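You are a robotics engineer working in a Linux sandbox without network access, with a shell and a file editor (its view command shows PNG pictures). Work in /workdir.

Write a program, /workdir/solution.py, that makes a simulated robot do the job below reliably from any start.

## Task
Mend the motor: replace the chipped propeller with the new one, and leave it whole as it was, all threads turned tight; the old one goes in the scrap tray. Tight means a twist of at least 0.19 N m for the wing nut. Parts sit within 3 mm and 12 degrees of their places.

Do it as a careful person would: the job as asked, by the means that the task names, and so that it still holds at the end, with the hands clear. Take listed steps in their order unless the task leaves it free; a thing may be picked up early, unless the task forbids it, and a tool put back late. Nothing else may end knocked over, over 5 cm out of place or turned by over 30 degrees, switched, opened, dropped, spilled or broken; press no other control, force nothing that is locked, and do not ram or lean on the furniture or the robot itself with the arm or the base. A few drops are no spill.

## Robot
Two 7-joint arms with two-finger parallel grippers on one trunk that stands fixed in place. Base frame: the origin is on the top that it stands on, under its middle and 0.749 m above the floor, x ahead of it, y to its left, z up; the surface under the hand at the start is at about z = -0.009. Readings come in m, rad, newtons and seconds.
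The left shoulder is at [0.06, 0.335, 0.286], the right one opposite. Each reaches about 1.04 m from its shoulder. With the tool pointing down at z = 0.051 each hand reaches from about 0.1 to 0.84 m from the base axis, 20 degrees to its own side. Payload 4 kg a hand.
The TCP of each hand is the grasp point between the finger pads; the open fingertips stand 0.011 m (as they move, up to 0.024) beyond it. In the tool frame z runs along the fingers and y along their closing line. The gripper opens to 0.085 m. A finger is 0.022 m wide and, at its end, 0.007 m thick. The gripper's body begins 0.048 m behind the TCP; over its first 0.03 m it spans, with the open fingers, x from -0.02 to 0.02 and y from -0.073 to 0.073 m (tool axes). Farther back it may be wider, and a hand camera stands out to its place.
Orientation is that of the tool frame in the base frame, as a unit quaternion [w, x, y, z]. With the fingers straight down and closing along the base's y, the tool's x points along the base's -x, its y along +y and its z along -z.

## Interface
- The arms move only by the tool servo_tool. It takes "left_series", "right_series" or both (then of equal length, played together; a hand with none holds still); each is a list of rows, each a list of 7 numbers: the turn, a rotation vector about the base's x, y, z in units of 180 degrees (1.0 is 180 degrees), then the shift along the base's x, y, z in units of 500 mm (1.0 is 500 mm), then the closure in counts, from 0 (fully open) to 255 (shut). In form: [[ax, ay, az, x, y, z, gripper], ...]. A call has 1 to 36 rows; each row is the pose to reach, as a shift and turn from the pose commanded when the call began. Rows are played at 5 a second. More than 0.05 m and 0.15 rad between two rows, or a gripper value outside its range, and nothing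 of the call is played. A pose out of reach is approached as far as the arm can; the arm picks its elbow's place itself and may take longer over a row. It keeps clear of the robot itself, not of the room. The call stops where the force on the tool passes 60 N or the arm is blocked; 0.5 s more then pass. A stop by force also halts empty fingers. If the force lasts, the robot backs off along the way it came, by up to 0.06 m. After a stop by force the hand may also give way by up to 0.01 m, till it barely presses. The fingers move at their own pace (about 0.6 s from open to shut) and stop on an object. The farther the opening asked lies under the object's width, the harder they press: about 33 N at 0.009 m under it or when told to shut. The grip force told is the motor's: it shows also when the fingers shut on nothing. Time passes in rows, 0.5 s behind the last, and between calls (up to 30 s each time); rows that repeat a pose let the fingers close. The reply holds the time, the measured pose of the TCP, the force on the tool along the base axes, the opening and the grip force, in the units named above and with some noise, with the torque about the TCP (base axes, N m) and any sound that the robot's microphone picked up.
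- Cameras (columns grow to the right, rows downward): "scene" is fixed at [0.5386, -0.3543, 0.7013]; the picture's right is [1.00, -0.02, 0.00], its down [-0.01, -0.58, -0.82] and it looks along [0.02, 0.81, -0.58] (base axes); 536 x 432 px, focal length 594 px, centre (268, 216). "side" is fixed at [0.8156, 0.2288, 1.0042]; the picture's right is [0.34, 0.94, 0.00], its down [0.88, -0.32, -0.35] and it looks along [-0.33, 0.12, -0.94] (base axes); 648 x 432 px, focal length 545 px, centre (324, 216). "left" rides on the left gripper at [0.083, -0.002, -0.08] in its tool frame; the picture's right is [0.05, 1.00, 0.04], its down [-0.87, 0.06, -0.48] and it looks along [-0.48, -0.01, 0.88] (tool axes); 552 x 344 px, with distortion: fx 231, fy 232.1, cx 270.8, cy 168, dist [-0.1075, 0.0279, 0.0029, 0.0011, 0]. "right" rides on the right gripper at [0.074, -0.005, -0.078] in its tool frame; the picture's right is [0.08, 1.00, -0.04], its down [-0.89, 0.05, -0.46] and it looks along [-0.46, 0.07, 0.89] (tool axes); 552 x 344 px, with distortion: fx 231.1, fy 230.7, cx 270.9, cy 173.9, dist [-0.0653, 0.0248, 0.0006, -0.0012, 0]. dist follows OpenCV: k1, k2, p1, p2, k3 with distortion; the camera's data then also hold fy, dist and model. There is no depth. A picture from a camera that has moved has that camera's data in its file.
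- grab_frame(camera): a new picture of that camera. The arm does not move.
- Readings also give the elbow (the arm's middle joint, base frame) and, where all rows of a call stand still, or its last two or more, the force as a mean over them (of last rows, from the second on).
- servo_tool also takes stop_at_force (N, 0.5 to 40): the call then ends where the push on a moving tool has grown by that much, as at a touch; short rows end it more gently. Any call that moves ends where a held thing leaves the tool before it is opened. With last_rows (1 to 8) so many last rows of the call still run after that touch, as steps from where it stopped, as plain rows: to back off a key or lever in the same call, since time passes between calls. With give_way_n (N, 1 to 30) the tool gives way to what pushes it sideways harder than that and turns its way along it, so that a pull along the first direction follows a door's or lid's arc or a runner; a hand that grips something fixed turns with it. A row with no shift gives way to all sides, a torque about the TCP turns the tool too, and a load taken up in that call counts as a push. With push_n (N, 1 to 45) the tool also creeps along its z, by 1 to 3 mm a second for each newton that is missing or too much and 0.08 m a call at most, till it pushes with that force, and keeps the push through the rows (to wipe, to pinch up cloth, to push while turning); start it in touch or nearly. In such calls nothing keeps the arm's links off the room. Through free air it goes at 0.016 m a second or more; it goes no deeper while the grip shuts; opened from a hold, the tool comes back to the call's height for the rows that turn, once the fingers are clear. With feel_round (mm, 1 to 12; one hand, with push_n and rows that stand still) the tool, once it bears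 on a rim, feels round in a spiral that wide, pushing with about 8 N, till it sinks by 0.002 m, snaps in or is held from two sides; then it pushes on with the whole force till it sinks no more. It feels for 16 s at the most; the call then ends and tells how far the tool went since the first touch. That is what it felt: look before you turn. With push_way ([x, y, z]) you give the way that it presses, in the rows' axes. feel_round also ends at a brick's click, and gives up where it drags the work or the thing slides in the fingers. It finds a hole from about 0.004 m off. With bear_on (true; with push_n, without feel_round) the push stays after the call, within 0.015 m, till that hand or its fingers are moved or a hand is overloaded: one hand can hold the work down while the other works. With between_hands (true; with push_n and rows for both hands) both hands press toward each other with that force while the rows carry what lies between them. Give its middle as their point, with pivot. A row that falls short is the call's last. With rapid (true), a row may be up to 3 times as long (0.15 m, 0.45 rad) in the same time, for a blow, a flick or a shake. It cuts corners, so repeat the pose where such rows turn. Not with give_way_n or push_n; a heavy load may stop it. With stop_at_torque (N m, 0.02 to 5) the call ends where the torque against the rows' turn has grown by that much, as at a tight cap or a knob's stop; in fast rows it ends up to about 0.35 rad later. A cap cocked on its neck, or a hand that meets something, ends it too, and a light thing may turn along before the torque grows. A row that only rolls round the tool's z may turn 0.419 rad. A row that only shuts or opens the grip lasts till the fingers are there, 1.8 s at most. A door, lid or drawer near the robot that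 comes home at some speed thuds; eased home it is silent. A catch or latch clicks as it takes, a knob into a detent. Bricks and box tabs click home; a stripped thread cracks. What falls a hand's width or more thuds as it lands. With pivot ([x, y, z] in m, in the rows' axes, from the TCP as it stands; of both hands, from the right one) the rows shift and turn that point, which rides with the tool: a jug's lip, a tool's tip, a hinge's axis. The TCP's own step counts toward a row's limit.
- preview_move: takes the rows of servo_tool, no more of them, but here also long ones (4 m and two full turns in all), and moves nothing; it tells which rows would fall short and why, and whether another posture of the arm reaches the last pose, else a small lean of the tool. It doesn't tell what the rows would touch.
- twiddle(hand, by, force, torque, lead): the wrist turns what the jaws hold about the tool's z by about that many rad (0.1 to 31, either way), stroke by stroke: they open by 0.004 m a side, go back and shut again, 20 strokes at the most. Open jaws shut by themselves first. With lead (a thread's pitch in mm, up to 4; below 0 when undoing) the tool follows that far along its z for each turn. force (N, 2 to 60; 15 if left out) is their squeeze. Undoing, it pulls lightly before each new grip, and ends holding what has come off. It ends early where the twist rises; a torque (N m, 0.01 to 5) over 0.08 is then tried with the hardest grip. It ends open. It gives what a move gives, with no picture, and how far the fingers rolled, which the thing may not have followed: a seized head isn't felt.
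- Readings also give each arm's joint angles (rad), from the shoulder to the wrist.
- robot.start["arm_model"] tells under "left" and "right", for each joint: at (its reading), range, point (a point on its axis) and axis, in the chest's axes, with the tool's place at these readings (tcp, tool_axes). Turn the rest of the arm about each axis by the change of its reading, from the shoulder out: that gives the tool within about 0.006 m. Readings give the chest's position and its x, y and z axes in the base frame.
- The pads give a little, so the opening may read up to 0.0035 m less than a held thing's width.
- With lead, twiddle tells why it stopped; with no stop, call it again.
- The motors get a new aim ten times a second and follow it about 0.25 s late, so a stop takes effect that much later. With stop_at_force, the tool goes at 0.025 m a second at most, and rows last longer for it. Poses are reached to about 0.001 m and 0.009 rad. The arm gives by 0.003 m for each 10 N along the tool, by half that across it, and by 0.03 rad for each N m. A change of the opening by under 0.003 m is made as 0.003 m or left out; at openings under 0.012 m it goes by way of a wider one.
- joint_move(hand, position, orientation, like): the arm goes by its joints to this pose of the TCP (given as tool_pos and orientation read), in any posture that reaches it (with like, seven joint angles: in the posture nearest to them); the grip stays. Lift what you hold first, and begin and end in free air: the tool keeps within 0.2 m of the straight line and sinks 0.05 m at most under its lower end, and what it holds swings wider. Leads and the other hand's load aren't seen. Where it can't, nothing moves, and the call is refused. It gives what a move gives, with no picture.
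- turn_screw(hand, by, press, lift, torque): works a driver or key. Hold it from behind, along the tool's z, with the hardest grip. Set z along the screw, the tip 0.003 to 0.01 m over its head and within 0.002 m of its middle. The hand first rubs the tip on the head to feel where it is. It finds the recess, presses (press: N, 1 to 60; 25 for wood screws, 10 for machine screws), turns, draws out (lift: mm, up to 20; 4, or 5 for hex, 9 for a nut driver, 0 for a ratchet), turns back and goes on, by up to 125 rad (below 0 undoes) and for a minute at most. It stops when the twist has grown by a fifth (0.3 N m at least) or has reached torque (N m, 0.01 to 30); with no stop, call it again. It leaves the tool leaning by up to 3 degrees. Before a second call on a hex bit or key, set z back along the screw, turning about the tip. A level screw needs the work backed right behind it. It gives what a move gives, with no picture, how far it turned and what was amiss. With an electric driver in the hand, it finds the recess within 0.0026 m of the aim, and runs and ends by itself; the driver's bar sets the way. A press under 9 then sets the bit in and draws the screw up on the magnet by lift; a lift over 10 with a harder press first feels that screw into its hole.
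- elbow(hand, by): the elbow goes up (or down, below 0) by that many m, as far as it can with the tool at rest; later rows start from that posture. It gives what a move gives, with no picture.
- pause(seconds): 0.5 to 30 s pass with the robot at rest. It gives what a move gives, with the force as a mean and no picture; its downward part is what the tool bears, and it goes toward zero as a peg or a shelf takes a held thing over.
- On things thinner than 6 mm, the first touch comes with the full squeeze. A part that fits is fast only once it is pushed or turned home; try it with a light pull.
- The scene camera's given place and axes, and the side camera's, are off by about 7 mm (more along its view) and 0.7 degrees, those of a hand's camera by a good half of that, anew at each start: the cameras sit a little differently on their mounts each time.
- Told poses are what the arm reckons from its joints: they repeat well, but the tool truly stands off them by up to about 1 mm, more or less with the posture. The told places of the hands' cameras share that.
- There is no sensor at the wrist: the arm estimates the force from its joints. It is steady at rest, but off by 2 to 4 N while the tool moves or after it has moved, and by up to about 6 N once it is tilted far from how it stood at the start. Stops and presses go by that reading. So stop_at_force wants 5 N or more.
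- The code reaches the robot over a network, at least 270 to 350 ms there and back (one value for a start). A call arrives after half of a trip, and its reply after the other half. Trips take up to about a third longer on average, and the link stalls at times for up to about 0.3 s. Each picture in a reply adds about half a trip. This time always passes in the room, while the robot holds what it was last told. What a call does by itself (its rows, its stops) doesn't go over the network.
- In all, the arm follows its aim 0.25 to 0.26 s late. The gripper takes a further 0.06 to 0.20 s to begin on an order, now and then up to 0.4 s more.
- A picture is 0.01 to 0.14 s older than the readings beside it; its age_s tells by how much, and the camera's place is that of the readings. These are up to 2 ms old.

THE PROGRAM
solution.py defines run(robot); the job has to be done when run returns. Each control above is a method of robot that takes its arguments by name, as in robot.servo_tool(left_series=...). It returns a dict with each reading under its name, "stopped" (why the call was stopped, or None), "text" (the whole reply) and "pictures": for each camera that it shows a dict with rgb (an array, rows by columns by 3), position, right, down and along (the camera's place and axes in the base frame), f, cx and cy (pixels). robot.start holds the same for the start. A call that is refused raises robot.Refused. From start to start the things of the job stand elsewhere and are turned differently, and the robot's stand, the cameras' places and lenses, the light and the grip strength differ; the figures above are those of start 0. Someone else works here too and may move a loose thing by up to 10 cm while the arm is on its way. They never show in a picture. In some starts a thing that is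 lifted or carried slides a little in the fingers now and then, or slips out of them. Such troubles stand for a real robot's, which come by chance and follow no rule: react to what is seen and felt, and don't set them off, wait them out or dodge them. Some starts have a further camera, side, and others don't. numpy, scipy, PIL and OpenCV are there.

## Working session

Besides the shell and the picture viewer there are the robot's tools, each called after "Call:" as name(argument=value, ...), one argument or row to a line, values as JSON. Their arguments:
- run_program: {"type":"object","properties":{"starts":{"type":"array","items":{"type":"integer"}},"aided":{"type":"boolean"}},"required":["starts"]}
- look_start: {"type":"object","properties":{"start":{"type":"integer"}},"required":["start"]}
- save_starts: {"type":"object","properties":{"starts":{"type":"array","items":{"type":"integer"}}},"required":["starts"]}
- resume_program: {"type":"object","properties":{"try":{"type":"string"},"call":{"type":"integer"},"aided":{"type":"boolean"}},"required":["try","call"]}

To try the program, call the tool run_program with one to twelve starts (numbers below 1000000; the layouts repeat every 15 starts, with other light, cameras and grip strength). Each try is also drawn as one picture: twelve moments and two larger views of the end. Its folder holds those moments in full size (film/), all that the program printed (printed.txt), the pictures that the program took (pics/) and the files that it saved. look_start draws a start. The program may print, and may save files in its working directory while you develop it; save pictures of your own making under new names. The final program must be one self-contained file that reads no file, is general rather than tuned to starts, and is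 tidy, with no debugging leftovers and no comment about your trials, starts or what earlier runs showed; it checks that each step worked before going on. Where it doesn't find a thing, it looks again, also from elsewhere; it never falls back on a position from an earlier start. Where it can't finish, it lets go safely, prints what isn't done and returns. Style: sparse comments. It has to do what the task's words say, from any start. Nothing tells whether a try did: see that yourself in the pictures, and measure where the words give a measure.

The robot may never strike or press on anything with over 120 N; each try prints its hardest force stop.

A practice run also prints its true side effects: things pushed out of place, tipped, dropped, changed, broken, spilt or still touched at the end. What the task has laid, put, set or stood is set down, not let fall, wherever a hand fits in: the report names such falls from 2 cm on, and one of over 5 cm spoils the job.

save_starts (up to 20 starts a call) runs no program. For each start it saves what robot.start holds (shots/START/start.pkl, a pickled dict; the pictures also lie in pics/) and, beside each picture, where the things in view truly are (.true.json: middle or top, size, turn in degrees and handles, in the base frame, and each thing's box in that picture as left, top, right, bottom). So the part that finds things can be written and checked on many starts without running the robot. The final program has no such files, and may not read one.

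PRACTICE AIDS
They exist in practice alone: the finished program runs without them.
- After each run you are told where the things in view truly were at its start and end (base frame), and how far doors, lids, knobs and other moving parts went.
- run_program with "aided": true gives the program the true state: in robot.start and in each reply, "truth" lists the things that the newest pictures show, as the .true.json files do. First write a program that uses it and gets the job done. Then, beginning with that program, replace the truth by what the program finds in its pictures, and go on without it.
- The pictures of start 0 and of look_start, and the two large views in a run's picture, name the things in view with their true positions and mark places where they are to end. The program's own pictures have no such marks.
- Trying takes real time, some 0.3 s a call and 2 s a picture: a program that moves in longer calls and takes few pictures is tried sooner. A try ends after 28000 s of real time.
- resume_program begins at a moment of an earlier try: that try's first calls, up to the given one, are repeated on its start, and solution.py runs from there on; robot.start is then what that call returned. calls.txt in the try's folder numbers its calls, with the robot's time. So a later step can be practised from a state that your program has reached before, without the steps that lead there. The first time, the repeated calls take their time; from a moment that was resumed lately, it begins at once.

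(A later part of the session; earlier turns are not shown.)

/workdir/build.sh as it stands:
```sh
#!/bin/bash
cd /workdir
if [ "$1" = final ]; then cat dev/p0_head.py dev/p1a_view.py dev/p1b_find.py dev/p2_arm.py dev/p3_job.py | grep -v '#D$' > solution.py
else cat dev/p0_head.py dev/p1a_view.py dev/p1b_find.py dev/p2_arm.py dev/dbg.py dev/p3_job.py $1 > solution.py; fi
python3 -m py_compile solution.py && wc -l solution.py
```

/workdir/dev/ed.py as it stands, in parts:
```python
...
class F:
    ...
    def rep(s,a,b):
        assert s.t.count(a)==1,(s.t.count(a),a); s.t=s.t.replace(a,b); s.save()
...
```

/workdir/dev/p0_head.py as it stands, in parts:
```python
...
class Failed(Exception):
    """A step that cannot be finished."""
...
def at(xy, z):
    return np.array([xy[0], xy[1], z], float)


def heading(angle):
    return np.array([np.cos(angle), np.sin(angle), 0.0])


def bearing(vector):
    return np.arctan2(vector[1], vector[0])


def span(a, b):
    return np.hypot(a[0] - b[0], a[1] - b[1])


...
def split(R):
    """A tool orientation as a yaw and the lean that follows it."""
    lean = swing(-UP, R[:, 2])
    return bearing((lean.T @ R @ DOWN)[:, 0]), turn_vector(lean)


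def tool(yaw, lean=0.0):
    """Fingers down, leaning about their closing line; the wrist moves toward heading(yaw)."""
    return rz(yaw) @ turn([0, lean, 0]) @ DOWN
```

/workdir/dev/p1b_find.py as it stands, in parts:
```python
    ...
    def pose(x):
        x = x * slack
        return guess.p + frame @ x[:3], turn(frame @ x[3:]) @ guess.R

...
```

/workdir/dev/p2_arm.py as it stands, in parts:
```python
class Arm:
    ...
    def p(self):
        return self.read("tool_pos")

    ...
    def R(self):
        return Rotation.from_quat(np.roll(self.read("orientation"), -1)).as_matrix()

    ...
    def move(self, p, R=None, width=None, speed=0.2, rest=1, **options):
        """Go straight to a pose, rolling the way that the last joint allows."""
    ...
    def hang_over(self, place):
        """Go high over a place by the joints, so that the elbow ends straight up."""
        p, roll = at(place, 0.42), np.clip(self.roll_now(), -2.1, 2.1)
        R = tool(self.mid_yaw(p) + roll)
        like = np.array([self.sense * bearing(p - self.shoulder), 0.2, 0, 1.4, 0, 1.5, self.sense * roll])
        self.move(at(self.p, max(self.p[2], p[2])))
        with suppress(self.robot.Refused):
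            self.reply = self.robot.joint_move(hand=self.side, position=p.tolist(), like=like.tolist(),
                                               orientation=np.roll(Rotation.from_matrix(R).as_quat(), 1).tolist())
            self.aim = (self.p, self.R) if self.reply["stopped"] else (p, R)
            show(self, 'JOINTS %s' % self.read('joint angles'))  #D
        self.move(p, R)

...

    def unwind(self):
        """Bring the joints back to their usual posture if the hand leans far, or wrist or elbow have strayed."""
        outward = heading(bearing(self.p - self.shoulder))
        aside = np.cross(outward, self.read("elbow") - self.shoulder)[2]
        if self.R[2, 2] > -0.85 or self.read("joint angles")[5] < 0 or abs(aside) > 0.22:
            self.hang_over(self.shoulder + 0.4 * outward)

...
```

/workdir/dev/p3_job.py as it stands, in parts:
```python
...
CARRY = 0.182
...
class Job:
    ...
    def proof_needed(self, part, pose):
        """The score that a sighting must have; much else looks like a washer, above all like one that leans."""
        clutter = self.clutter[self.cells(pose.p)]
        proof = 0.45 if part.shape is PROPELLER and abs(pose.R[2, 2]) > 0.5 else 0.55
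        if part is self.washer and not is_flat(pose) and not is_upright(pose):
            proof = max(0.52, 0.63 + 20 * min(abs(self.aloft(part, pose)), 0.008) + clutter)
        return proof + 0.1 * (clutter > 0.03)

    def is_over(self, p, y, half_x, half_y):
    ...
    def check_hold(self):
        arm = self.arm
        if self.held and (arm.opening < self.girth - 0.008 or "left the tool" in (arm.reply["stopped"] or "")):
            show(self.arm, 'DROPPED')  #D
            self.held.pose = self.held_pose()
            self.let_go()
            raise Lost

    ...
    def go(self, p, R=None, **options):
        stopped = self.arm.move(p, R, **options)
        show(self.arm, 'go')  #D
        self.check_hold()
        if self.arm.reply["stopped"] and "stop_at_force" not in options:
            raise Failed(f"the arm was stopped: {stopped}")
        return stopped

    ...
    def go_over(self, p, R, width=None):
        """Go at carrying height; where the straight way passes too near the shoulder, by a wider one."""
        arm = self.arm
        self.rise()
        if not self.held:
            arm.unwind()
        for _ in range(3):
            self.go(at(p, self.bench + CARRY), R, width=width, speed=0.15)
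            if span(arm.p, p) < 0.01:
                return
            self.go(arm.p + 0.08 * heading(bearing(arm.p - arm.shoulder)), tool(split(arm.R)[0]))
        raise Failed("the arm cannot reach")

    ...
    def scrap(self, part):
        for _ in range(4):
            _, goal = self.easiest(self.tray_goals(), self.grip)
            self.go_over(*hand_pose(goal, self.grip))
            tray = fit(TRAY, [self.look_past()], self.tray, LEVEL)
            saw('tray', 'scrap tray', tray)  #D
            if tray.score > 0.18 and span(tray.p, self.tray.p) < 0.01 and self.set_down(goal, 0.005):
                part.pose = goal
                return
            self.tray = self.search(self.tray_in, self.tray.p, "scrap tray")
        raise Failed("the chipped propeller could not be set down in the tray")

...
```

```bash
cd /workdir && cat dev/p1a_view.py dev/p1b_find.py
```

```text
class View:
    """A picture with its camera; fix is the shift and turn of the camera on its mount."""

    def __init__(self, picture, fix=np.zeros(6), fingers=()):
        self.rgb = cv2.GaussianBlur(picture["rgb"].astype(np.float32), (0, 0), 0.6)
        self.size = np.array(self.rgb.shape[1::-1])
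        self.focal = np.array([picture["f"], picture.get("fy", picture["f"])])
        self.centre = np.array([picture["cx"], picture["cy"]]) - 0.5
        self.dist = np.array(picture.get("dist", np.zeros(5)), float)
        axes = np.column_stack([picture["right"], picture["down"], picture["along"]])
        self.told = np.array(picture["position"], float), Rotation.from_matrix(axes).as_matrix()
        self.fingers = fingers
        self.correct(fix)

    def correct(self, fix):
        self.eye = self.told[0] + self.told[1] @ fix[:3]
        self.axes = self.told[1] @ turn(fix[3:])

    def project(self, points):
        local = (np.asarray(points) - self.eye) @ self.axes
        x, y = np.moveaxis(local[..., :2] / np.maximum(local[..., 2:], 1e-3), -1, 0)
        k1, k2, p1, p2, k3 = self.dist
        r2 = np.minimum(x * x + y * y, 3.5)
        radial = 1 + r2 * (k1 + r2 * (k2 + r2 * k3))
        near = r2 < 3.5
        u = x * radial + near * (2 * p1 * x * y + p2 * (r2 + 2 * x * x))
        v = y * radial + near * (2 * p2 * x * y + p1 * (r2 + 2 * y * y))
        return np.stack([u, v], -1) * self.focal + self.centre

    def ray(self, pixel):
        flat = ((np.asarray(pixel, float) - self.centre) / self.focal).reshape(1, 1, 2)
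        flat = cv2.undistortPointsIter(flat, np.eye(3), self.dist, None, None, (cv2.TERM_CRITERIA_COUNT, 30, 0))
        ray = self.axes @ np.append(flat.ravel(), 1.0)
        return ray / np.linalg.norm(ray)

    def on_level(self, pixel, z):
        ray = self.ray(pixel)
        return self.eye + ray * (z - self.eye[2]) / min(ray[2], -1e-3)

    def sample(self, pixels, image=None):
        image = self.rgb if image is None else image
        grid = np.clip(pixels, -9, 9999).astype(np.float32).reshape(len(pixels), -1, 2)
        values = cv2.remap(image, grid, None, cv2.INTER_LINEAR, borderMode=cv2.BORDER_REPLICATE)
        return values.reshape(pixels.shape[:-1] + image.shape[2:])

    def clear(self):
        """The pixels that the hand's own fingers do not cover."""
        mask = np.zeros(self.rgb.shape[:2], np.float32)
        mask[3:-3, 3:-3] = 1
        for corners in self.fingers:
            pixels = np.clip(self.project(corners), -3000, 3000)
            cv2.fillConvexPoly(mask, cv2.convexHull(np.round(pixels).astype(np.int32)), 0)
        return mask

    def sees(self, pixels):
        return self.sample(pixels, self.clear()) > 0.99

    def plan(self, centre, half, cell):
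        """The picture redrawn on a level grid (rows along x), with where it is valid and the grid."""
        steps = np.arange(-round(half / cell), round(half / cell) + 1) * cell
        grid = centre + np.stack(np.broadcast_arrays(steps[:, None], steps[None, :], 0.0), -1)
        pixels = self.project(grid)
        return self.sample(pixels), self.sees(pixels), grid


def redness(rgb):
    return np.log((rgb[..., 0] + 12) / (np.maximum(rgb[..., 1], 0.8 * rgb[..., 2]) + 12))


def yellowness(rgb):
    return np.log((rgb[..., 1] + 12) / (rgb[..., 2] + 12))


def ring(radius, z, count=40):
    angles = np.arange(count) * 2 * PI / count
    return np.column_stack([radius * np.cos(angles), radius * np.sin(angles), np.full(count, z)])


def box(xs, ys, zs):
    return np.array([[x, y, z] for x in xs for y in ys for z in zs], float)


def bevelled(xs, ys, zs, bevel):
    inner = [(low + bevel, high - bevel) for low, high in (xs, ys, zs)]
    return np.vstack([box(xs, inner[1], inner[2]), box(inner[0], ys, inner[2]), box(inner[0], inner[1], zs)])


class Shape:
    """A part as convex pieces and as rims (points, facing) seen from one side, about its middle."""

    def __init__(self, pieces, rims=(), tint=None):
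        self.points = np.vstack([*pieces, *(points for points, _ in rims)])
        self.height = np.ptp(self.points[:, 2])
        self.points[:, 2] -= self.height / 2
        groups = np.split(np.arange(len(self.points)),
                          np.cumsum([len(p) for p in pieces] + [len(p) for p, _ in rims])[:-1])
        self.pieces = groups[:len(pieces)]
        self.rims = list(zip(groups[len(pieces):], (facing for _, facing in rims)))
        self.tint = tint

    def hulls(self, view, p, R):
        pixels = view.project(p + self.points @ R.T)
        return pixels, [piece[cv2.convexHull(pixels[piece].astype(np.float32), returnPoints=False).ravel()]
                        for piece in self.pieces]

    def outline(self, view, p, R, spacing=1.5):
        """Points on the visible edges, their normals in the picture, and which of them bound the part."""
        pixels, hulls = self.hulls(view, p, R)
        toward = (view.eye - p) @ R[:, 2] / np.linalg.norm(view.eye - p)
        loops = hulls + [rim for rim, facing in self.rims if facing * toward > 0.3]
        sides = [pixels[np.roll(loop, -1)] - pixels[loop] for loop in loops]
        normals = [side[:, ::-1] * [1, -1] / (np.linalg.norm(side, axis=1)[:, None] + 1e-9) for side in sides]
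        samples = []
        for k, loop in enumerate(loops):
            along = np.append(0, np.cumsum(np.linalg.norm(sides[k], axis=1)))
            count = int(np.clip(along[-1] / spacing, 12, 150))
            place = np.interp((np.arange(count) + 0.5) / count * along[-1], along, np.arange(len(along)))
            edge = np.minimum(place.astype(int), len(loop) - 1)
            part = (place - edge)[:, None]
            spot = pixels[loop[edge]] + part * sides[k][edge]
            points = (1 - part) * self.points[loop[edge]] + part * self.points[np.roll(loop, -1)[edge]]
            keep = np.ones(count, bool)
            for other in range(len(hulls)) if k < len(hulls) else ():
                if other != k:
                    beyond = spot @ normals[other].T - np.sum(pixels[hulls[other]] * normals[other], 1)
                    keep &= beyond.max(1) > 1.0
            samples.append((points[keep], normals[k][edge][keep], np.full(keep.sum(), k < len(hulls))))
        return [np.concatenate(column) for column in zip(*samples)]


class Edges:
    """The picture's edges that lie within reach pixels of a shape's outline."""

    def __init__(self, view, shape, p, R, reach):
        points, normals, outer = shape.outline(view, p, R)
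        pixels = view.project(p + points @ R.T)
        offsets = np.arange(-reach - 1, reach + 1.01, 0.5)
        colours = view.sample(pixels[:, None] + offsets[:, None] * normals[:, None])
        slope = np.linalg.norm(colours[:, 2:] - colours[:, :-2], axis=2)
        if shape.tint:
            tint = shape.tint(colours)
            fall = ndimage.maximum_filter1d(tint[:, :-2] - tint[:, 2:], 5, axis=1)
            slope *= np.where(outer[:, None], np.clip(fall / 0.06, 0.02, 1), 1)
        offsets = offsets[2:-2]
        before, here, after = slope[:, :-2], slope[:, 1:-1], slope[:, 2:]
        peaks = here * ((here >= before) & (here > after))
        best = np.argmax(np.sqrt(peaks) * np.exp(-0.5 * (offsets / reach) ** 2), axis=1)
        pick = np.arange(len(best)), best
        shift = 0.25 * (after - before)[pick] / np.maximum((2 * here - before - after)[pick], 1e-6)
        contrast = peaks[pick] / (0.08 * colours.mean((1, 2)) + 3)
        self.view, self.points, self.normals, self.outer = view, points, normals, outer
        self.seen = view.sees(pixels)
        self.pixels = pixels + (offsets[best] + np.clip(shift, -0.3, 0.3))[:, None] * normals
        self.weight = self.seen * contrast ** 2 / (1 + contrast ** 2)

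    def gaps(self, p, R):
        return np.sum((self.view.project(p + self.points @ R.T) - self.pixels) * self.normals, 1)

    def errors(self, p, R, scale):
        gaps = self.gaps(p, R)
        return gaps * np.sqrt(self.weight / (1 + (gaps / scale) ** 2))

    def score(self, p, R):
        """The share of the outline in view that lies on a clear edge."""
        return np.sum(self.weight * np.exp(-0.5 * (self.gaps(p, R) / 0.7) ** 2)) / max(
            self.seen.sum(), 0.5 * len(self.seen))


def tip_length(width):
    """How far the fingertips stand beyond the TCP at an opening."""
    return np.sqrt(0.0571 ** 2 - (width / 2 - 0.0058) ** 2) - 0.0332


def tip_droop(R, width):
    """How far the fingertips' lowest corner lies under their middle."""
    return np.abs(R[2, :2]) @ [0.011, width / 2 + 0.007]


def finger_boxes(p, R, width):
    half, tip = width / 2, tip_length(width)
    boxes = [box((-0.022, 0.022), (-0.08, 0.08), (-0.075, -0.045))]
    for side in (-1, 1):
        boxes.append(box((-0.0125, 0.0125), (side * (half - 0.001), side * (half + 0.009)), (-0.03, tip + 0.0015)))
        boxes.append(np.vstack([box((-0.015, 0.015), (side * (half + 0.004), side * (half + 0.018)), (tip - 0.015,)),
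                                box((-0.022, 0.022), (side * (half - 0.002), side * (half + 0.035)), (tip - 0.04,)),
                                box((-0.022, 0.022), (0, side * 0.08), (-0.06,))]))
    return [p + corners @ R.T for corners in boxes]


def millimetres(*pieces):
    return [np.vstack(piece) / 1000 for piece in pieces]


WING = bevelled((9.3, 21.8), (-2.9, 2.9), (3.3, 21), 1.25)
BOSS = [ring(10.4, 0), ring(10.8, 0.4), ring(10.8, 14.7), ring(10.4, 15.1)]
BLADE = np.array([(22, -10.1, 9.5), (49.6, -20.9, 10.8), (75.2, -23.4, 13.3), (90.5, -19.4, 14.7),
                  (98.6, -10.6, 17.5), (97.5, -4.6, 17.8), (89.7, 6, 19.5), (76.1, 14.8, 20.9),
                  (59.8, 18, 22.5), (46.3, 18.3, 23.1), (22.2, 10.9, 24.2)])
HUB = [ring(26, 0), ring(26, 25.3), ring(21, 34)]
SLOT = box((-0.025, 0.025), (-0.0025, 0.0025), (0,))[[0, 1, 3, 2]]
OPPOSITE = [-1, -1, 1]
NUT = Shape(millimetres(BOSS, WING, WING * OPPOSITE), [(ring(0.0052, 0.0151), 1), (ring(0.0052, 0), -1)], redness)
PROPELLER = Shape(millimetres(HUB, BLADE, BLADE * OPPOSITE),
                  [(ring(0.0051, 0.034), 1), (ring(0.021, 0.034), 1), (ring(0.0255, 0), -1), (SLOT, -1)])
WASHER = Shape(millimetres([ring(13, 0), ring(14, 1), ring(14, 8), ring(13, 9)]),
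               [(ring(0.0052, 0.009), 1), (ring(0.0139, 0.008), 1), (ring(0.0052, 0), -1), (ring(0.0139, 0.001), -1)])
TRAY = Shape([np.vstack([box((-0.065, 0.065), (-0.125, 0.125), (0.019, 0.022)),
                         box((-0.062, 0.062), (-0.122, 0.122), (0,))])], tint=yellowness)

# Heights over the bench of the propeller's seat, the washer's, the nut's and the shaft's end.
PROPELLER_SEAT, WASHER_SEAT, NUT_SEAT, SHAFT_END = 0.070, 0.104, 0.113, 0.125
# How far the nut rolls on its side until a wing is down, and its tilt when it leans on both wings.
WING_DOWN, ON_WINGS = 0.35, 2.5
PITCH = 0.0015
CELL = 0.005

Pose = namedtuple("Pose", "p R score", defaults=[0.0])
LEVEL = np.array([0.01, 0.01, 1e-5, 1e-5, 1e-5, 0.2])
ON_SHAFT = np.array([0.0003, 0.0003, 0.004, 1e-5, 1e-5, 0.2])
SLID = np.array([0.00015, 0.00015, 0.004, 1e-5, 1e-5, 0.2])
IN_HAND = np.array([0.003, 0.0005, 0.002, 0.01, 0.1, 0.1])
ROLLED = np.array([0.01, 0.01, 1e-5, 1e-5, 0.2, 0.2])
LEANING = np.array([0.01, 0.01, 0.0001, 0.2, 0.2, 0.2])
LOOSE = np.array([0.01, 0.01, 0.005, 0.2, 0.2, 0.2])


def turns_of(count, tips=(0,)):
    """Turns spread over half a circle, each after each tipping about x."""
    return [rz(k * PI / count) @ turn([tip, 0, 0]) for tip in tips for k in range(count)]


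def tilt_of(pose):
    return np.arccos(np.clip(pose.R[2, 2], -1, 1))


def is_flat(pose):
    return abs(pose.R[2, 2]) > 0.9999


def is_upright(pose):
    return abs(pose.R[2, 2]) < 1e-4


def yaw_of(pose):
    return bearing(pose.R[:, 0])


def fit(shape, views, guess, slack, reaches=(6, 4, 2.5, 2), frame=np.eye(3)):
    """Lay a shape's outline on the pictures' edges; slack is the doubt in its shift and turn along frame."""
    def pose(x):
        x = x * slack
        return guess.p + frame @ x[:3], turn(frame @ x[3:]) @ guess.R

    def errors(x):
        p, R = pose(x)
        return np.concatenate([e.errors(p, R, reach / 2) for e in edges] + [x])

    x = np.zeros(6)
    for reach in reaches:
        edges = [Edges(view, shape, *pose(x), reach) for view in views]
        x = least_squares(errors, x, max_nfev=4).x
    showing = max(sum(min(1, 2 * e.seen.mean()) for e in edges), np.ceil(0.6 * len(views)))
    return Pose(*pose(x), sum(e.score(*pose(x)) for e in edges) / showing)


def best_fit(shape, views, guesses, slack, frame=np.eye(3)):
    rough = sorted((fit(shape, views, guess, slack, (6, 3), frame) for guess in guesses), key=lambda f: -f.score)
    fine = [fit(shape, views, guess, slack, (4, 2.5, 2, 2), frame) for guess in rough[:3]]
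    return max(fine, key=lambda f: f.score, default=Pose(np.zeros(3), np.eye(3)))


def red_spots(view, z):
    """Red patches of about the nut's size, as (pixel, point on the level z)."""
    red, spots = redness(view.rgb) * view.clear(), []
    for level in (0.45, 0.6, 0.8):
        mask = cv2.morphologyEx((red > level).astype(np.uint8), cv2.MORPH_CLOSE, np.ones((3, 3), np.uint8))
        _, labels, stats, centres = cv2.connectedComponentsWithStats(mask)
        for k in np.flatnonzero(stats[1:, cv2.CC_STAT_AREA] > 12) + 1:
            p = view.on_level(centres[k], z)
            depth = (p - view.eye) @ view.axes[:, 2]
            area = stats[k, cv2.CC_STAT_AREA] * depth ** 3 / np.linalg.norm(p - view.eye) / np.prod(view.focal)
            if 1.2e-4 < area < 1.5e-3 and all(span(p, other) > 0.025 for _, other in spots):
                if np.percentile(red[labels == k], 75) > level + 0.1:
                    spots.append((centres[k], p))
    return spots


def motor_places(views):
    """Where a red patch stands on something dark, the likeliest first."""
    z = NUT_SEAT + 0.005
    body = np.vstack([ring(0.022, -0.04, 12), ring(0.03, -0.07, 12)])
    spots = []
    for k, view in enumerate(views):
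        bright = np.percentile(view.rgb.max(2), 75)
        for _, p in red_spots(view, z):
            colours = view.sample(view.project(p + body))
            dark = np.mean((colours.max(1) < 0.7 * bright) & (redness(colours) < 0.3))
            if dark > 0.4 and np.hypot(*p[:2]) < 1.2:
                spots.append((k, p, dark))
    places = []
    for _, p, _ in spots:
        near = {k: (q, dark) for k, q, dark in spots if span(p, q) < 0.04}
        places.append((sum(dark ** 2 for _, dark in near.values()), np.mean([q for q, _ in near.values()], 0)))
    places = [p for _, p in sorted(places, key=lambda place: -place[0])]
    return [p for k, p in enumerate(places) if all(span(p, q) > 0.04 for q in places[:k])]


def motor_in(view, near):
    """The poses of the nut and of the propeller under it, if the picture shows them close to a point."""
    for _, p in sorted(red_spots(view, near[2]), key=lambda spot: span(spot[1], near)):
        if span(p, near) < 0.06:
            nut = best_fit(NUT, [view], [Pose(p, R) for R in turns_of(6)], LEVEL)
            under = nut.p - 0.0375 * UP
            propeller = best_fit(PROPELLER, [view], [Pose(under, R) for R in turns_of(20)], ON_SHAFT)
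            if nut.score > 0.35 and propeller.score > 0.25:
                return nut, propeller
    return None


def calibrate(views, nut, z_doubt, fix=None):
    """The hand camera's error on its mount and the nut's pose, from pictures of the nut from all round."""
    doubt = np.array([0.02, 0.02, z_doubt, 0.3, 0.004, 0.004, 0.006, 0.007, 0.007, 0.007])
    first = np.r_[nut.p, yaw_of(nut), np.zeros(6)]

    def apply(x):
        values = first + x * doubt
        for view in views:
            view.correct(values[4:])
        return values[:3], rz(values[3])

    def spot_errors(x):
        p, _ = apply(x)
        return np.concatenate([view.project(p) - pixel for view, pixel in spots] + [x])

    def edge_errors(x):
        p, R = apply(x)
        return np.concatenate([e.errors(p, R, reach / 2) for e in edges] + [x])

    if fix is None:
        spots = [(view, pixel) for view in views for pixel, p in red_spots(view, nut.p[2]) if span(p, nut.p) < 0.04]
        x = least_squares(spot_errors, np.zeros(10), loss="soft_l1", f_scale=2).x
    else:
        x = np.r_[np.zeros(4), fix] / doubt
    for reach in (6, 4, 3, 2, 2):
        p, R = apply(x)
        edges = [Edges(view, NUT, p, R, reach) for view in views]
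        x = least_squares(edge_errors, x, max_nfev=8).x
    p, R = apply(x)
    return (x * doubt)[4:], Pose(p, R, np.mean([e.score(p, R) for e in edges]))


def outline_peaks(shape, view, centre, half, cell, turns, count=4):
    """Places on a level where the picture's edges run like the shape's outline in one of the given turns."""
    image, valid, grid = view.plan(centre, half, cell)
    image = cv2.GaussianBlur(image, (0, 0), 1.2)
    gx, gy = np.gradient(image, axis=(0, 1))
    total = np.sum(gx * gx + gy * gy, 2) + (0.03 * image.mean(2) + 1) ** 2
    field = np.dstack([np.sum(gx * gx - gy * gy, 2), np.sum(2 * gx * gy, 2)]) * (valid / total)[..., None]
    radius = int(np.linalg.norm(shape.points, axis=1).max() / cell) + 3
    field = np.pad(field, ((radius, radius), (radius, radius), (0, 0))).astype(np.float32)
    far = 200 * (view.eye - centre)
    cy, cx = radius + 0.5 + far[:2] / cell
    above = View({"rgb": np.zeros((1, 1, 3)), "position": far, "right": [0, 1, 0], "down": [1, 0, 0],
                  "along": -UP, "f": far[2] / cell, "cx": cx, "cy": cy})
    scores = []
    for R in turns:
        points, normals, _ = shape.outline(above, np.zeros(3), R, 1.0)
        columns, rows = np.round(above.project(points @ R.T)).clip(0, 2 * radius).astype(int).T
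        ny, nx = normals.T
        pattern = np.zeros((2 * radius + 1, 2 * radius + 1, 2), np.float32)
        np.add.at(pattern, (rows, columns), np.column_stack([nx * nx - ny * ny, 2 * nx * ny]) / len(points))
        scores.append(cv2.matchTemplate(field, pattern, cv2.TM_CCORR))
    score, which = np.max(scores, 0), np.argmax(scores, 0)
    peaks = np.argwhere((score == ndimage.maximum_filter(score, radius // 2 | 1)) & (score > 0.12))
    peaks = sorted(map(tuple, peaks), key=lambda peak: -score[peak])[:count]
    return [Pose(grid[peak], turns[which[peak]], score[peak]) for peak in peaks]


def is_grey(rgb):
    return np.ptp(rgb, axis=-1) < 0.42 * (rgb.max(-1) + 12)


def upright_washer(views, centre, half, cell=0.0015):
    """Where most pictures show a short grey bar on a warmer ground: a washer on its rim, whose faces mirror."""
    def moved(plan, offsets):
        return [np.roll(plan, -k, (0, 1)) for k in np.round(offsets[:, :2] / cell).astype(int)]

    bar = box((-0.006, 0, 0.006), (0,), (0,))
    border = np.vstack([box((-0.008, 0, 0.008), (-0.009, 0.009), (0,)), box((-0.019, 0.019), (-0.004, 0.004), (0,))])
    yaws, contrasts = np.arange(18) * PI / 18, []
    for view in views:
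        image, valid, grid = view.plan(centre + 0.011 * UP, half, cell)
        image = cv2.GaussianBlur(image, (0, 0), 1)
        tint = np.log(image + 12) @ np.float32([-0.42, -0.42, 1])
        inner, outer = np.where(valid & is_grey(image), tint, -9), np.where(valid, tint, 9)
        contrasts.append([np.min(moved(inner, bar @ R.T), 0) - np.max(moved(outer, border @ R.T), 0)
                          for R in map(rz, yaws)])
    contrast = np.median(contrasts, 0)
    peak = np.unravel_index(np.argmax(contrast), contrast.shape)
    near = np.linalg.norm(grid - grid[peak[1:]], axis=2) < 0.012
    weights = np.maximum(contrast[:, near] - 0.3 * contrast[peak], 1e-9)
    p, yaw = np.average(grid[near], 0, weights.sum(0)), np.angle(weights.sum(1) @ np.exp(2j * yaws)) / 2
    return Pose(at(p, centre[2]), rz(yaw) @ turn([PI / 2, 0, 0]), 0.7 * np.tanh(contrast[peak] / 0.09))


def sightings(shape, view, z):
    """Rough poses in which a picture may show a part whose middle is at about the height z."""
    centre, half = at(view.eye, z), 1.15 * (view.eye[2] - z)
    if shape is NUT:
        turns = turns_of(6, [0, PI / 2, -PI / 2, ON_WINGS, -ON_WINGS])
        return [Pose(p, R) for _, p in red_spots(view, z) if span(p, centre) < 1.3 * half for R in turns]
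    if shape is WASHER:
        return [pose for pose in outline_peaks(shape, view, centre, half, 0.0015, [np.eye(3)], 6)
                if is_grey(np.median(view.sample(view.project(pose.p + 0.75 * shape.points @ pose.R.T)), 0))]
    faces, sides = [0, PI], [-PI / 2, PI / 2]
    return [pose for rough, fine in ((faces, faces + sides), (sides, sides))
            for peak in outline_peaks(shape, view, centre, half, 0.003, turns_of(24, rough), 3)
            for tip in fine for pose in outline_peaks(shape, view, peak.p, 0.12, 0.003, turns_of(36, [tip]), 1)]


def footprint(grid, pose, half_x, half_y):
    local = (grid - pose.p) @ rz(yaw_of(pose))
    return (np.abs(local[..., 0]) < half_x) & (np.abs(local[..., 1]) < half_y)


def depth_in(mask):
    """How far each cell of a plan lies inside a mask; below zero outside it."""
    return CELL * (ndimage.distance_transform_edt(mask) - ndimage.distance_transform_edt(~mask))


def bare_bench(image, sample):
    """The cells of a plan that are smooth and coloured like most of the sample's cells."""
    logs = np.log(cv2.GaussianBlur(image, (0, 0), 0.8) + 12)
    slope = np.linalg.norm(np.concatenate(np.gradient(logs, axis=(0, 1)), 2), axis=2)
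    usual = np.median(logs[sample], 0)
    light = np.mean(logs - usual, 2)
    hue = np.linalg.norm(logs - usual - light[..., None], axis=2)
    return (hue < 0.08 + 0.35 * np.std(usual)) & (np.abs(light) < 0.5) & (slope < 0.12)
```

```bash
cd /workdir && tail -32 runs/109_start539/log.txt | cut -c1-420; echo ------; grep -n -B8 -A6 "JOINTS" runs/109_start537/log.txt | grep -B10 -A6 -E "JOINTS.*force" | cut -c1-400
```

```text
   go t=1657.0 p [0.4787 0.3844 0.1755] err [-0.2  0.4 -0.2] yaw -172.7 roll -0.00 lean [-0.2 -0.1] F [ 0.6 -0.1 -1.4] Mz 0.07 open 0.0441  
   DROPPED t=1661.0 p [0.4787 0.3842 0.1752] err [-0.2  0.2 -0.5] yaw -172.8 roll -0.00 lean [-0.2 -0.1] F [ 0.6  0.  -1.2] Mz 0.07 open 0.0  
STATE drop1662 t=1662.4 [-0.099  0.412  0.047  1.796 -0.028  0.934  0.033]
part_in wing nut #190 [0.166  0.4656 0.0213] yaw 18.9 tilt 18.3 score 0.45 
part_in wing nut #190 [0.4346 0.2963 0.0045] yaw 59.7 tilt 90.0 score 0.74 
== take wing nut
   go t=1698.8 p [0.385  0.3256 0.1751] err [-0.1  0.4 -0.6] yaw 149.8 roll -0.51 lean [-13.6 -23.2] F [1.7 1.2 2.4] Mz 0.02 open 0.0563  
again wing nut #191 [0.4336 0.2966 0.0045] yaw 60.9 tilt 90.0 score 0.80 
   reach t=1704.4 p [0.3834 0.3247 0.1173] err [-0.1  0.2  0.4] yaw 150.9 roll -0.49 lean [-13.1 -23.5] F [2. 2. 0.] Mz -0.09 open 0.0563  
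again wing nut #192 [0.4338 0.2965 0.0045] yaw 60.9 tilt 90.0 score 0.74 
   reach t=1708.8 p [0.4055 0.3124 0.0681] err [-0.   0.2  0.2] yaw 151.0 roll -0.46 lean [-13.2 -23.3] F [3.8 3.  2.4] Mz -0.16 open 0.0563  
again wing nut #193 [0.434  0.2968 0.0045] yaw 59.9 tilt 90.0 score 0.83 
   reach t=1712.8 p [0.4275 0.3006 0.0187] err [-0.2  0.1 -0.2] yaw 149.8 roll -0.45 lean [-13.9 -23.4] F [-0.6  3.8  0. ] Mz -0.07 open 0.0563  
again wing nut #194 [0.4338 0.297  0.0045] yaw 59.9 tilt 90.0 score 0.70 
   eased t=1715.1 p [0.4275 0.3007 0.0189] err [-0.2  0.2 -0. ] yaw 149.8 roll -0.45 lean [-13.7 -23.5] F [-0.5  3.8 -0.1] Mz -0.06 open 0.0441  
   closed t=1716.3 p [0.4275 0.3008 0.0192] err [-0.2  0.3  0.3] yaw 149.8 roll -0.45 lean [-13.7 -23.5] F [-0.8  4.  -0.1] Mz -0.1 open 0.043  
   go t=1717.8 p [0.4223 0.3041 0.0296] err [-0.5  0.5 -0.3] yaw 149.8 roll -0.45 lean [-13.7 -23.5] F [ 1.9  4.  -2.1] Mz -0.22 open 0.043  
   go t=1719.9 p [0.3843 0.3264 0.1145] err [-0.5  0.4  0.4] yaw 149.8 roll -0.51 lean [-13.6 -23.4] F [ 2.1  0.4 -0.6] Mz -0.15 open 0.043  
   go t=1721.8 p [0.3838 0.326  0.1761] err [-1.  -0.   0.4] yaw 149.8 roll -0.51 lean [-13.6 -23.4] F [ 0.7  0.9 -1.2] Mz -0.12 open 0.043  
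   go t=1725.9 p [0.4764 0.26   0.1761] err [0. 0. 0.] yaw 88.5 roll -1.43 lean [ 18.2 -20. ] F [2.1 5.  0.6] Mz -0.09 open 0.043  ['left hand out of reach, approached as far as the arm can: row 13 (row 13: joint 6, 7 at its end (1 is at the shoulder); short by 0.004 m and 0.035 rad)']
   go t=1727.0 p [0.4764 0.2601 0.176 ] err [0. 0. 0.] yaw 88.7 roll -1.43 lean [ 17.8 -20. ] F [ 2.3  3.  -0.4] Mz 0.14 open 0.043  ['left hand out of reach, approached as far as the arm can: row 1 (row 1: joint 6, 7 at its end (1 is at the shoulder); short by 0.006 m and 0.035 rad)']
   go t=1728.2 p [0.4763 0.259  0.1757] err [0. 0. 0.] yaw 88.6 roll -1.43 lean [ 17.8 -20.1] F [ 2.5  3.8 -0.8] Mz -0.03 open 0.043  ['left hand out of reach, approached as far as the arm can: row 2 (row 2: joint 6, 7 at its end (1 is at the shoulder); short by 0.009 m and 0.105 rad)']
   go t=1729.3 p [0.4763 0.259  0.1757] err [0. 0. 0.] yaw 88.6 roll -1.43 lean [ 17.8 -20. ] F [ 2.5  3.7 -0.8] Mz -0.03 open 0.043  ['left hand out of reach, approached as far as the arm can: row 1 (row 1: joint 6, 7 at its end (1 is at the shoulder); short by 0.006 m and 0.035 rad)']
   go t=1730.5 p [0.4763 0.259  0.1757] err [0. 0. 0.] yaw 88.6 roll -1.43 lean [ 17.8 -20. ] F [ 2.5  3.7 -0.7] Mz -0.03 open 0.043  ['left hand out of reach, approached as far as the arm can: row 2 (row 2: joint 6, 7 at its end (1 is at the shoulder); short by 0.009 m and 0.105 rad)']
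   go t=1731.5 p [0.4762 0.2581 0.1761] err [0. 0. 0.] yaw 88.6 roll -1.42 lean [ 17.9 -19.5] F [1.8 4.  1.2] Mz -0.06 open 0.043  ['left hand out of reach, approached as far as the arm can: row 1 (row 1: joint 6, 7 at its end (1 is at the shoulder); short by 0.006 m and 0.035 rad)']
   go t=1733.0 p [0.4762 0.258  0.1745] err [ 0.  -0.1 -1.2] yaw 88.4 roll -1.42 lean [ 17.9 -19.5] F [1.2 3.  2.6] Mz -0.15 open 0.043  
   go t=1734.3 p [0.4762 0.2581 0.1746] err [0. 0. 0.] yaw 88.4 roll -1.43 lean [ 17.9 -19.5] F [1.2 3.1 2.6] Mz -0.16 open 0.043  ['left hand out of reach, approached as far as the arm can: row 2 (row 2: joint 6, 7 at its end (1 is at the shoulder); short by 0.009 m and 0.105 rad)']
   go t=1735.4 p [0.4762 0.2581 0.1746] err [0. 0. 0.] yaw 88.4 roll -1.43 lean [ 17.9 -19.5] F [1.2 3.  2.6] Mz -0.15 open 0.043  ['left hand out of reach, approached as far as the arm can: row 1 (row 1: joint 6, 7 at its end (1 is at the shoulder); short by 0.006 m and 0.035 rad)']
   go t=1736.6 p [0.4762 0.2581 0.1746] err [0. 0. 0.] yaw 88.4 roll -1.43 lean [ 17.9 -19.5] F [1.2 3.  2.6] Mz -0.16 open 0.043  ['left hand out of reach, approached as far as the arm can: row 2 (row 2: joint 6, 7 at its end (1 is at the shoulder); short by 0.009 m and 0.105 rad)']
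   go t=1737.7 p [0.4759 0.2574 0.1759] err [0. 0. 0.] yaw 88.8 roll -1.42 lean [ 17.5 -18.9] F [ 2.3  1.8 -1.2] Mz 0.15 open 0.043  ['left hand out of reach, approached as far as the arm can: row 1 (row 1: joint 6, 7 at its end (1 is at the shoulder); short by 0.006 m and 0.035 rad)']
   go t=1739.0 p [0.4759 0.2557 0.1746] err [0. 0. 0.] yaw 88.2 roll -1.43 lean [ 18.4 -19.5] F [ 2.   2.4 -0.3] Mz 0.15 open 0.043  ['left hand out of reach, approached as far as the arm can: row 2 (row 2: joint 6, 7 at its end (1 is at the shoulder); short by 0.009 m and 0.087 rad)']
   go t=1740.1 p [0.4747 0.2549 0.1742] err [0. 0. 0.] yaw 88.8 roll -1.41 lean [ 18.2 -19.2] F [ 2.   2.5 -1.2] Mz 0.08 open 0.043  ['left hand out of reach, approached as far as the arm can: row 1 (row 1: joint 6, 7 at its end (1 is at the shoulder); short by 0.006 m and 0.035 rad)']
------
314-again washer #91 [ 0.3318  0.3623 -0.0009] yaw 23.6 tilt 0.0 score 0.62 ERR [-0.2  0.3  0.1] yaw -8.4 tilt 0
--
362-spot [ 0.45   0.257 -0.005] clear 0.07158910531638177 valid 0.4793388429752066 0.0
363-   go t=958.4 p [0.44   0.2517 0.0501] err [-0.   0.4 -0.3] yaw -150.2 roll 0.73 lean [ 29.1 -50.3] F [ 2.3 -2.1 -0.3] Mz 0.44 open 0.043  
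364-regard wing nut #105 [0.4498 0.2573 0.0436] yaw 136.4 tilt 25.9 score 0.76 ERR [-0.2  0.3 -0.4] yaw -2.6 tilt 26
365-   shift [0.4 0.  0.1] turn [15.7 -0.3 -5.9] 
366-   go t=960.4 p [0.4399 0.2519 0.0503] err [0. 0. 0.] yaw -151.3 roll 0.70 lean [ 27.3 -51.3] F [ 2.7 -1.4 -0.1] Mz 0.24 open 0.043  ['left hand out of reach, approached as far as the arm can: row 2 (row 2: joint 4 at its end (1 is at the shoulder); short by 0.002 m and 0.087 rad)']
367-   go t=968.0 p [0.4396 0.251  0.02  ] err [0. 0. 0.] yaw -158.4 roll 0.58 lean [ 19.6 -54.6] F [ 3.  -0.5 -0.3] Mz 0.24 open 0.043  ['left hand out of reach, approached as far as the arm can: row 14 (row 14: joint 4, 6 at its end (1 is at the shoulder); short by 0.003 m and 0.017 rad)']
368-   go t=970.7 p [0.4412 0.2495 0.0258] err [0. 0. 0.] yaw -158.4 roll 0.59 lean [ 19.6 -54.6] F [ 2.6 -0.7 -0.4] Mz 0.33 open 0.0595  ['left hand out of reach, approached as far as the arm can: row 2 (row 2: joint 4, 6 at its end (1 is at the shoulder); short by 0.016 m and 0.0 rad)']
369-   go t=972.0 p [0.4421 0.2488 0.0328] err [0. 0. 0.] yaw -158.1 roll 0.59 lean [ 20.4 -54.7] F [ 2.5 -0.5 -0.2] Mz 0.2 open 0.0595  ['left hand out of reach, approached as far as the arm can: row 2 (row 2: joint 4, 6 at its end (1 is at the shoulder); short by 0.015 m and 0.0 rad)']
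370:   JOINTS [ 0.183  1.054 -0.752  2.375 -1.129 -1.356 -0.007] t=977.3 p [0.4677 0.2117 0.0211] err [0. 0. 0.] yaw -146.9 roll 0.86 lean [ 14.3 -39.5] F [ 2.7 -2.1  0.9] Mz 0.26 open 0.057 stopped (left hand): the force on the tool passed its limit at 63 N (the readings are from after the stop); the commanded pose is  ['stops so far: 1, the hardest at 63 N']
371-   go t=984.6 p [0.4446 0.2527 0.1754] err [-0.2 -1.3 -1.2] yaw -149.5 roll 0.72 lean [-0.6 -0.3] F [-0.3  0.6 -0.2] Mz 0.02 open 0.0675  ['stops so far: 1, the hardest at 63 N']
372-again wing nut #106 [0.445  0.2466 0.0051] yaw 120.1 tilt 0.0 score 0.10 ERR [16.  14.6  0.1] yaw -0.9 tilt 0
373-   go t=987.2 p [0.4438 0.2534 0.2698] err [-0.3 -0.3 -0.6] yaw -149.0 roll 0.72 lean [-0.7 -0.5] F [ 0.7 -0.2 -0.6] Mz 0.12 open 0.0675  ['stops so far: 1, the hardest at 63 N']
374-STATE drop987 t=987.2 [-0.698  0.681 -1.513  1.695 -2.454 -1.424  1.695]
375-part_in wing nut #109 [0.4293 0.2323 0.0051] yaw 121.2 tilt 0.0 score 0.70 ERR [0.3 0.3 0.1] yaw 0.2 tilt 0
376-part_in wing nut #109 [0.4288 0.2325 0.0051] yaw 122.0 tilt 180.0 score 0.60 ERR [-0.2  0.5  0.1] yaw 1.0 tilt 0
```

```bash
cd /workdir && for r in 533 543; do echo "== $r"; cat runs/109_start$r/printed.txt | tail -3; grep -E "== |part_in|again|BLOCKED|DROPPED|closed|stopped" runs/109_start$r/log.txt | tail -26 | cut -c1-220; done; ls runs/109_start533 | head -30
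```

```text
== 533
OK OK END the wing nut is nowhere in sight
part_in wing nut #225 [0.5657 0.4716 0.0029] yaw 116.9 tilt 90.0 score 0.61 ERR [-1.3 -2.4  0.9] yaw -2.1 tilt 90
again wing nut #226 [0.566  0.4748 0.0029] yaw 118.5 tilt 90.0 score 0.67 ERR [-1.   0.8  0.9] yaw -0.5 tilt 90
again wing nut #227 [0.5665 0.4747 0.0029] yaw 118.1 tilt 90.0 score 0.53 ERR [-0.5  0.7  0.9] yaw -0.9 tilt 90
   reach t=1889.9 p [0.5804 0.4888 0.034 ] err [ 0.5 -0.2 -0.1] yaw -133.4 roll 0.51 lean [-16.8  15.4] F [ 1.6 -0.7  2.1] Mz -0.13 open 0.0583 stopped in row 10 (left hand): the force on the tool changed by as much as w
   BLOCKED at 20.0
part_in wing nut #230 [0.5667 0.4733 0.0045] yaw 112.6 tilt 11.8 score 0.33 ERR [-0.3 -0.7  2.5] yaw -6.4 tilt 90
part_in wing nut #230 [0.5658 0.4746 0.0029] yaw 117.8 tilt 90.0 score 0.47 ERR [-1.2  0.6  0.9] yaw -1.2 tilt 90
part_in wing nut #233 [0.1454 0.4455 0.0299] yaw 39.2 tilt 23.9 score 0.51 ERR [-421.6  -28.5   27.9] yaw -79.8 tilt 90
part_in wing nut #233 [0.1255 0.4366 0.0227] yaw 34.7 tilt 126.0 score 0.48 ERR [-441.5  -37.4   20.7] yaw -84.3 tilt 90
part_in wing nut #236 [0.5638 0.478  0.0106] yaw 50.6 tilt 34.0 score 0.51 ERR [-3.2  4.   8.6] yaw -68.4 tilt 90
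part_in wing nut #236 [0.5653 0.4721 0.0029] yaw 117.4 tilt 90.0 score 0.60 ERR [-1.7 -1.9  0.9] yaw -1.6 tilt 90
again wing nut #237 [0.5661 0.4748 0.0029] yaw 118.1 tilt 90.0 score 0.69 ERR [-0.9  0.8  0.9] yaw -0.9 tilt 90
again wing nut #238 [0.5665 0.4743 0.0029] yaw 113.6 tilt 90.0 score 0.54 ERR [-0.5  0.3  0.9] yaw -5.4 tilt 90
again wing nut #239 [0.5663 0.4744 0.0029] yaw 119.1 tilt 90.0 score 0.34 ERR [-0.7  0.4  0.9] yaw 0.1 tilt 90
   closed t=1981.5 p [0.572  0.4818 0.0233] err [1.6 3.1 6.4] yaw -132.9 roll 0.53 lean [-16.7  15.1] F [-1.2  2.4 10.8] Mz -0.38 open 0.036  
   BLOCKED at -10.0
part_in wing nut #242 [0.5688 0.4712 0.0049] yaw 111.8 tilt 15.3 score 0.33 ERR [-0.2 -1.8  2.9] yaw -8.2 tilt 90
part_in wing nut #242 [0.5684 0.4732 0.0029] yaw 119.0 tilt 90.0 score 0.49 ERR [-0.6  0.2  0.9] yaw -1.0 tilt 90
part_in wing nut #245 [0.1428 0.4457 0.0276] yaw 39.1 tilt 22.2 score 0.51 ERR [-426.2  -27.3   25.6] yaw -80.9 tilt 90
part_in wing nut #245 [0.1257 0.4363 0.0226] yaw 31.2 tilt 112.7 score 0.50 ERR [-443.3  -36.7   20.6] yaw -88.8 tilt 90
part_in wing nut #248 [0.5664 0.4774 0.0133] yaw 46.3 tilt 30.7 score 0.47 ERR [-2.6  4.4 11.3] yaw -73.7 tilt 90
part_in wing nut #248 [0.5676 0.4706 0.0029] yaw 119.3 tilt 90.0 score 0.55 ERR [-1.4 -2.4  0.9] yaw -0.7 tilt 90
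part_in wing nut #251 [0.5604 0.4768 0.019 ] yaw 94.7 tilt 18.5 score 0.37 ERR [-8.6  3.8 17. ] yaw -25.3 tilt 90
part_in wing nut #251 [0.5675 0.4791 0.0066] yaw 10.9 tilt 91.4 score 0.46 ERR [-1.5  6.1  4.6] yaw 70.9 tilt 90
part_in wing nut #254 [0.146  0.4635 0.0269] yaw 30.1 tilt 9.7 score 0.48 ERR [-423.    -9.5   24.9] yaw -89.9 tilt 90
part_in wing nut #254 [0.1286 0.4638 0.0191] yaw 166.8 tilt 141.9 score 0.62 ERR [-440.4   -9.2   17.1] yaw 46.8 tilt 90
== 543
END the wing nut is nowhere in sight
part_in wing nut #41 [0.6095 0.3941 0.0062] yaw 124.3 tilt 90.0 score 0.67 ERR [0.5 0.1 1.2] yaw 0.3 tilt 90
again wing nut #42 [0.6093 0.3944 0.0062] yaw 124.2 tilt 90.0 score 0.69 ERR [0.3 0.4 1.2] yaw 0.2 tilt 90
again wing nut #43 [0.6092 0.3939 0.0062] yaw 123.8 tilt 90.0 score 0.76 ERR [ 0.2 -0.1  1.2] yaw -0.2 tilt 90
again wing nut #44 [0.6094 0.3938 0.0063] yaw 123.5 tilt 90.0 score 0.76 ERR [ 0.4 -0.2  1.3] yaw -0.5 tilt 90
   BLOCKED at 3.4
part_in wing nut #47 [0.6087 0.3939 0.006 ] yaw 103.2 tilt 0.0 score 0.31 ERR [ 0.7 -0.1  1. ] yaw -19.8 tilt 90
part_in wing nut #47 [0.6089 0.3941 0.0062] yaw 123.9 tilt 90.0 score 0.67 ERR [0.9 0.1 1.2] yaw 0.9 tilt 90
again wing nut #48 [0.6088 0.3938 0.0062] yaw 123.9 tilt 90.0 score 0.64 ERR [ 0.8 -0.2  1.2] yaw 0.9 tilt 90
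again wing nut #49 [0.6089 0.3938 0.0062] yaw 124.3 tilt 90.0 score 0.46 ERR [ 0.9 -0.2  1.2] yaw 1.3 tilt 90
again wing nut #50 [0.6094 0.3938 0.0062] yaw 123.7 tilt 90.0 score 0.37 ERR [ 1.4 -0.2  1.2] yaw 0.7 tilt 90
   closed t=492.1 p [0.6183 0.3905 0.0229] err [ 3.1 -1.7  4.4] yaw 163.2 roll -0.38 lean [ 0.3 -0.4] F [-0.8  0.9 11.9] Mz -0.65 open 0.012  
   BLOCKED at -10.0
part_in wing nut #53 [0.5783 0.4014 0.0128] yaw 106.8 tilt 13.8 score 0.33 ERR [ 2.3 -1.6  7.8] yaw -29.2 tilt 90
part_in wing nut #53 [0.5767 0.4024 0.0062] yaw 136.9 tilt 90.0 score 0.50 ERR [ 0.7 -0.6  1.2] yaw 0.9 tilt 90
part_in wing nut #56 [0.5806 0.3988 0.0116] yaw 99.5 tilt 28.9 score 0.44 ERR [ 4.6 -4.2  6.6] yaw -36.5 tilt 90
part_in wing nut #56 [0.5757 0.4023 0.0062] yaw 134.3 tilt 90.0 score 0.57 ERR [-0.3 -0.7  1.2] yaw -1.7 tilt 90
again wing nut #57 [0.5753 0.4012 0.0062] yaw 135.6 tilt 90.0 score 0.45 ERR [-0.7 -1.8  1.2] yaw -0.4 tilt 90
again wing nut #58 [0.5776 0.4034 0.0063] yaw 135.8 tilt 90.0 score 0.46 ERR [1.6 0.4 1.3] yaw -0.2 tilt 90
   reach t=560.1 p [0.5906 0.4112 0.0352] err [-2.1 -1.2  0.9] yaw -148.3 roll 0.40 lean [-12.   19.6] F [0.8 0.6 1.8] Mz 0.13 open 0.0583 stopped in row 9 (left hand): the force on the tool changed by as much as was ask
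   BLOCKED at 18.0
part_in wing nut #61 [0.5781 0.4011 0.0121] yaw 107.7 tilt 10.9 score 0.32 ERR [ 2.1 -1.9  7.1] yaw -28.3 tilt 90
part_in wing nut #61 [0.5761 0.402  0.0062] yaw 134.4 tilt 90.0 score 0.48 ERR [ 0.1 -1.   1.2] yaw -1.6 tilt 90
part_in wing nut #64 [0.5789 0.4001 0.0122] yaw 101.9 tilt 0.0 score 0.41 ERR [ 2.9 -2.9  7.2] yaw -34.1 tilt 90
part_in wing nut #64 [0.5762 0.402  0.0062] yaw 135.4 tilt 90.0 score 0.50 ERR [ 0.2 -1.   1.2] yaw -0.6 tilt 90
part_in wing nut #67 [0.2664 0.5589 0.0255] yaw 1.4 tilt 29.1 score 0.44 ERR [-309.6  155.9   20.5] yaw 45.4 tilt 90
part_in wing nut #67 [0.3499 0.6727 0.0094] yaw 130.4 tilt 65.9 score 0.42 ERR [-226.1  269.7    4.4] yaw -5.6 tilt 90
calls.txt
film
film.png
log.txt
meta.pkl
pics
printed.txt
solution.py
state_drop1228.pkl
state_drop230.pkl
state_drop320.pkl
state_drop454.pkl
state_drop552.pkl
state_drop902.pkl
state_park_wing_nut.pkl
state_put_washer.pkl
state_put_wing_nut.pkl
```

```bash
cd /workdir/dev && cp p2_arm.py p2_arm.bak9 && cp p3_job.py p3_job.bak9 && cat ed.py && cat > _e.py <<'EOF'
from ed import F
f=F('p2_arm.py')
f.rep('''        self.move(at(self.p, max(self.p[2], p[2])))
        with suppress(self.robot.Refused):
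''','''        self.move(at(self.p, max(self.p[2], p[2])))
        if self.p[2] < 0.3:
            self.move(at(self.p, p[2]), tool(split(self.R)[0]))
        if self.p[2] < 0.15:
            raise Failed("the hand cannot be raised")
        with suppress(self.robot.Refused):
''')
f.rep('''    def unwind(self):
''','''    def unwind(self, stuck=False):
''')
f.rep('''        if self.R[2, 2] > -0.85 or self.read''','''        if stuck or self.R[2, 2] > -0.85 or self.read''')
f=F('p3_job.py')
f.rep('''        for _ in range(3):
            self.go(at(p, self.bench + CARRY), R, width=width, speed=0.15)
            if span(arm.p, p) < 0.01:
                return
            self.go(arm.p + 0.08 * heading(bearing(arm.p - arm.shoulder)), tool(split(arm.R)[0]))
''','''        for _ in range(4):
            self.go(at(p, self.bench + CARRY), R, width=width, speed=0.15)
            if span(arm.p, p) < 0.01:
                return
            if self.go(arm.p + 0.08 * heading(bearing(arm.p - arm.shoulder)), tool(split(arm.R)[0])):
                arm.unwind(stuck=True)
                self.check_hold()
''')
f.rep('''        return proof + 0.1 * (clutter > 0.03)
''','''        unmoved = part is self.nut and np.linalg.norm(pose.p - part.pose.p) < 0.005
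        return proof + 0.1 * (clutter > 0.03) - 0.1 * unmoved
''')
EOF
python3 _e.py && cd .. && ./build.sh dev/x15.py && cat dev/x15.py dev/callno.py; ls runs/109_start539 runs/109_start537 runs/109_start543
```

```text
import re
class F:
    def __init__(s,p): s.p='/workdir/dev/'+p; s.t=open(s.p).read()
    def rep(s,a,b):
        assert s.t.count(a)==1,(s.t.count(a),a); s.t=s.t.replace(a,b); s.save()
    def method(s,name,new,ind='    '):
        m=re.search(r'^%sdef %s\(.*?(?=^%s[^ \n]|^[^ \n]|\Z)'%(ind,name,ind),s.t,re.S|re.M); assert m,name
        tail='\n'*(len(m.group(0))-len(m.group(0).rstrip('\n')))
        s.t=s.t[:m.start()]+(new.strip('\n')+tail if new else '')+s.t[m.end():]; s.save()
    def func(s,name,new): s.method(name,new,'')
    def save(s): open(s.p,'w').write(s.t)
1635 solution.py
def run(robot):
    import glob
    fs=glob.glob('/workdir/runs/095_*/state_rim.pkl')+glob.glob('/workdir/runs/063_*/state_drop*')+glob.glob('/workdir/runs/09[6-9]_*/state_*')+glob.glob('/workdir/runs/1??_*/state_*')
    def miss(f):
        d=pickle.load(open(f,'rb'))
        return abs(d['time']-robot.start['time'])+sum(np.linalg.norm(a[0][0]-robot.start[s+'_tool_pos']) for a,s in zip(d['arms'],('left','right')))*30
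    f=min(fs,key=miss); print(f,round(miss(f),2))
    job=restore(robot,f)
    for a in job.arms: a.aim=(a.p,a.R); a.width=a.opening
    try:
        job.find(job.nut)
        job.transfer(job.nut,lambda part:job.park(part))
        print('OK')
    except (Failed,robot.Refused) as e: print('FAILED',e)
    job.withdraw()
import sys,pickle,os
for f in sys.argv[1:]:
    t=pickle.load(open(f,'rb'))['time']; L=[l.split() for l in open(os.path.dirname(f)+'/calls.txt')]
    print(f,min(L,key=lambda l:abs(float(l[1])-t))[:2],t)
runs/109_start537:
calls.txt
film
film.png
log.txt
meta.pkl
pics
printed.txt
solution.py
state_drop226.pkl
state_drop413.pkl
state_drop510.pkl
state_drop554.pkl
state_drop653.pkl
state_drop904.pkl
state_drop987.pkl
state_park_wing_nut.pkl
state_put_washer.pkl
state_put_wing_nut.pkl

runs/109_start539:
calls.txt
film
film.png
log.txt
meta.pkl
pics
printed.txt
solution.py
state_drop1237.pkl
state_drop1423.pkl
state_drop1662.pkl
state_drop276.pkl
state_drop337.pkl
state_drop570.pkl
state_drop711.pkl
state_park_wing_nut.pkl
state_put_washer.pkl
state_put_wing_nut.pkl

runs/109_start543:
calls.txt
film
film.png
log.txt
meta.pkl
pics
printed.txt
solution.py
state_drop263.pkl
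state_park_wing_nut.pkl
state_put_wing_nut.pkl
```

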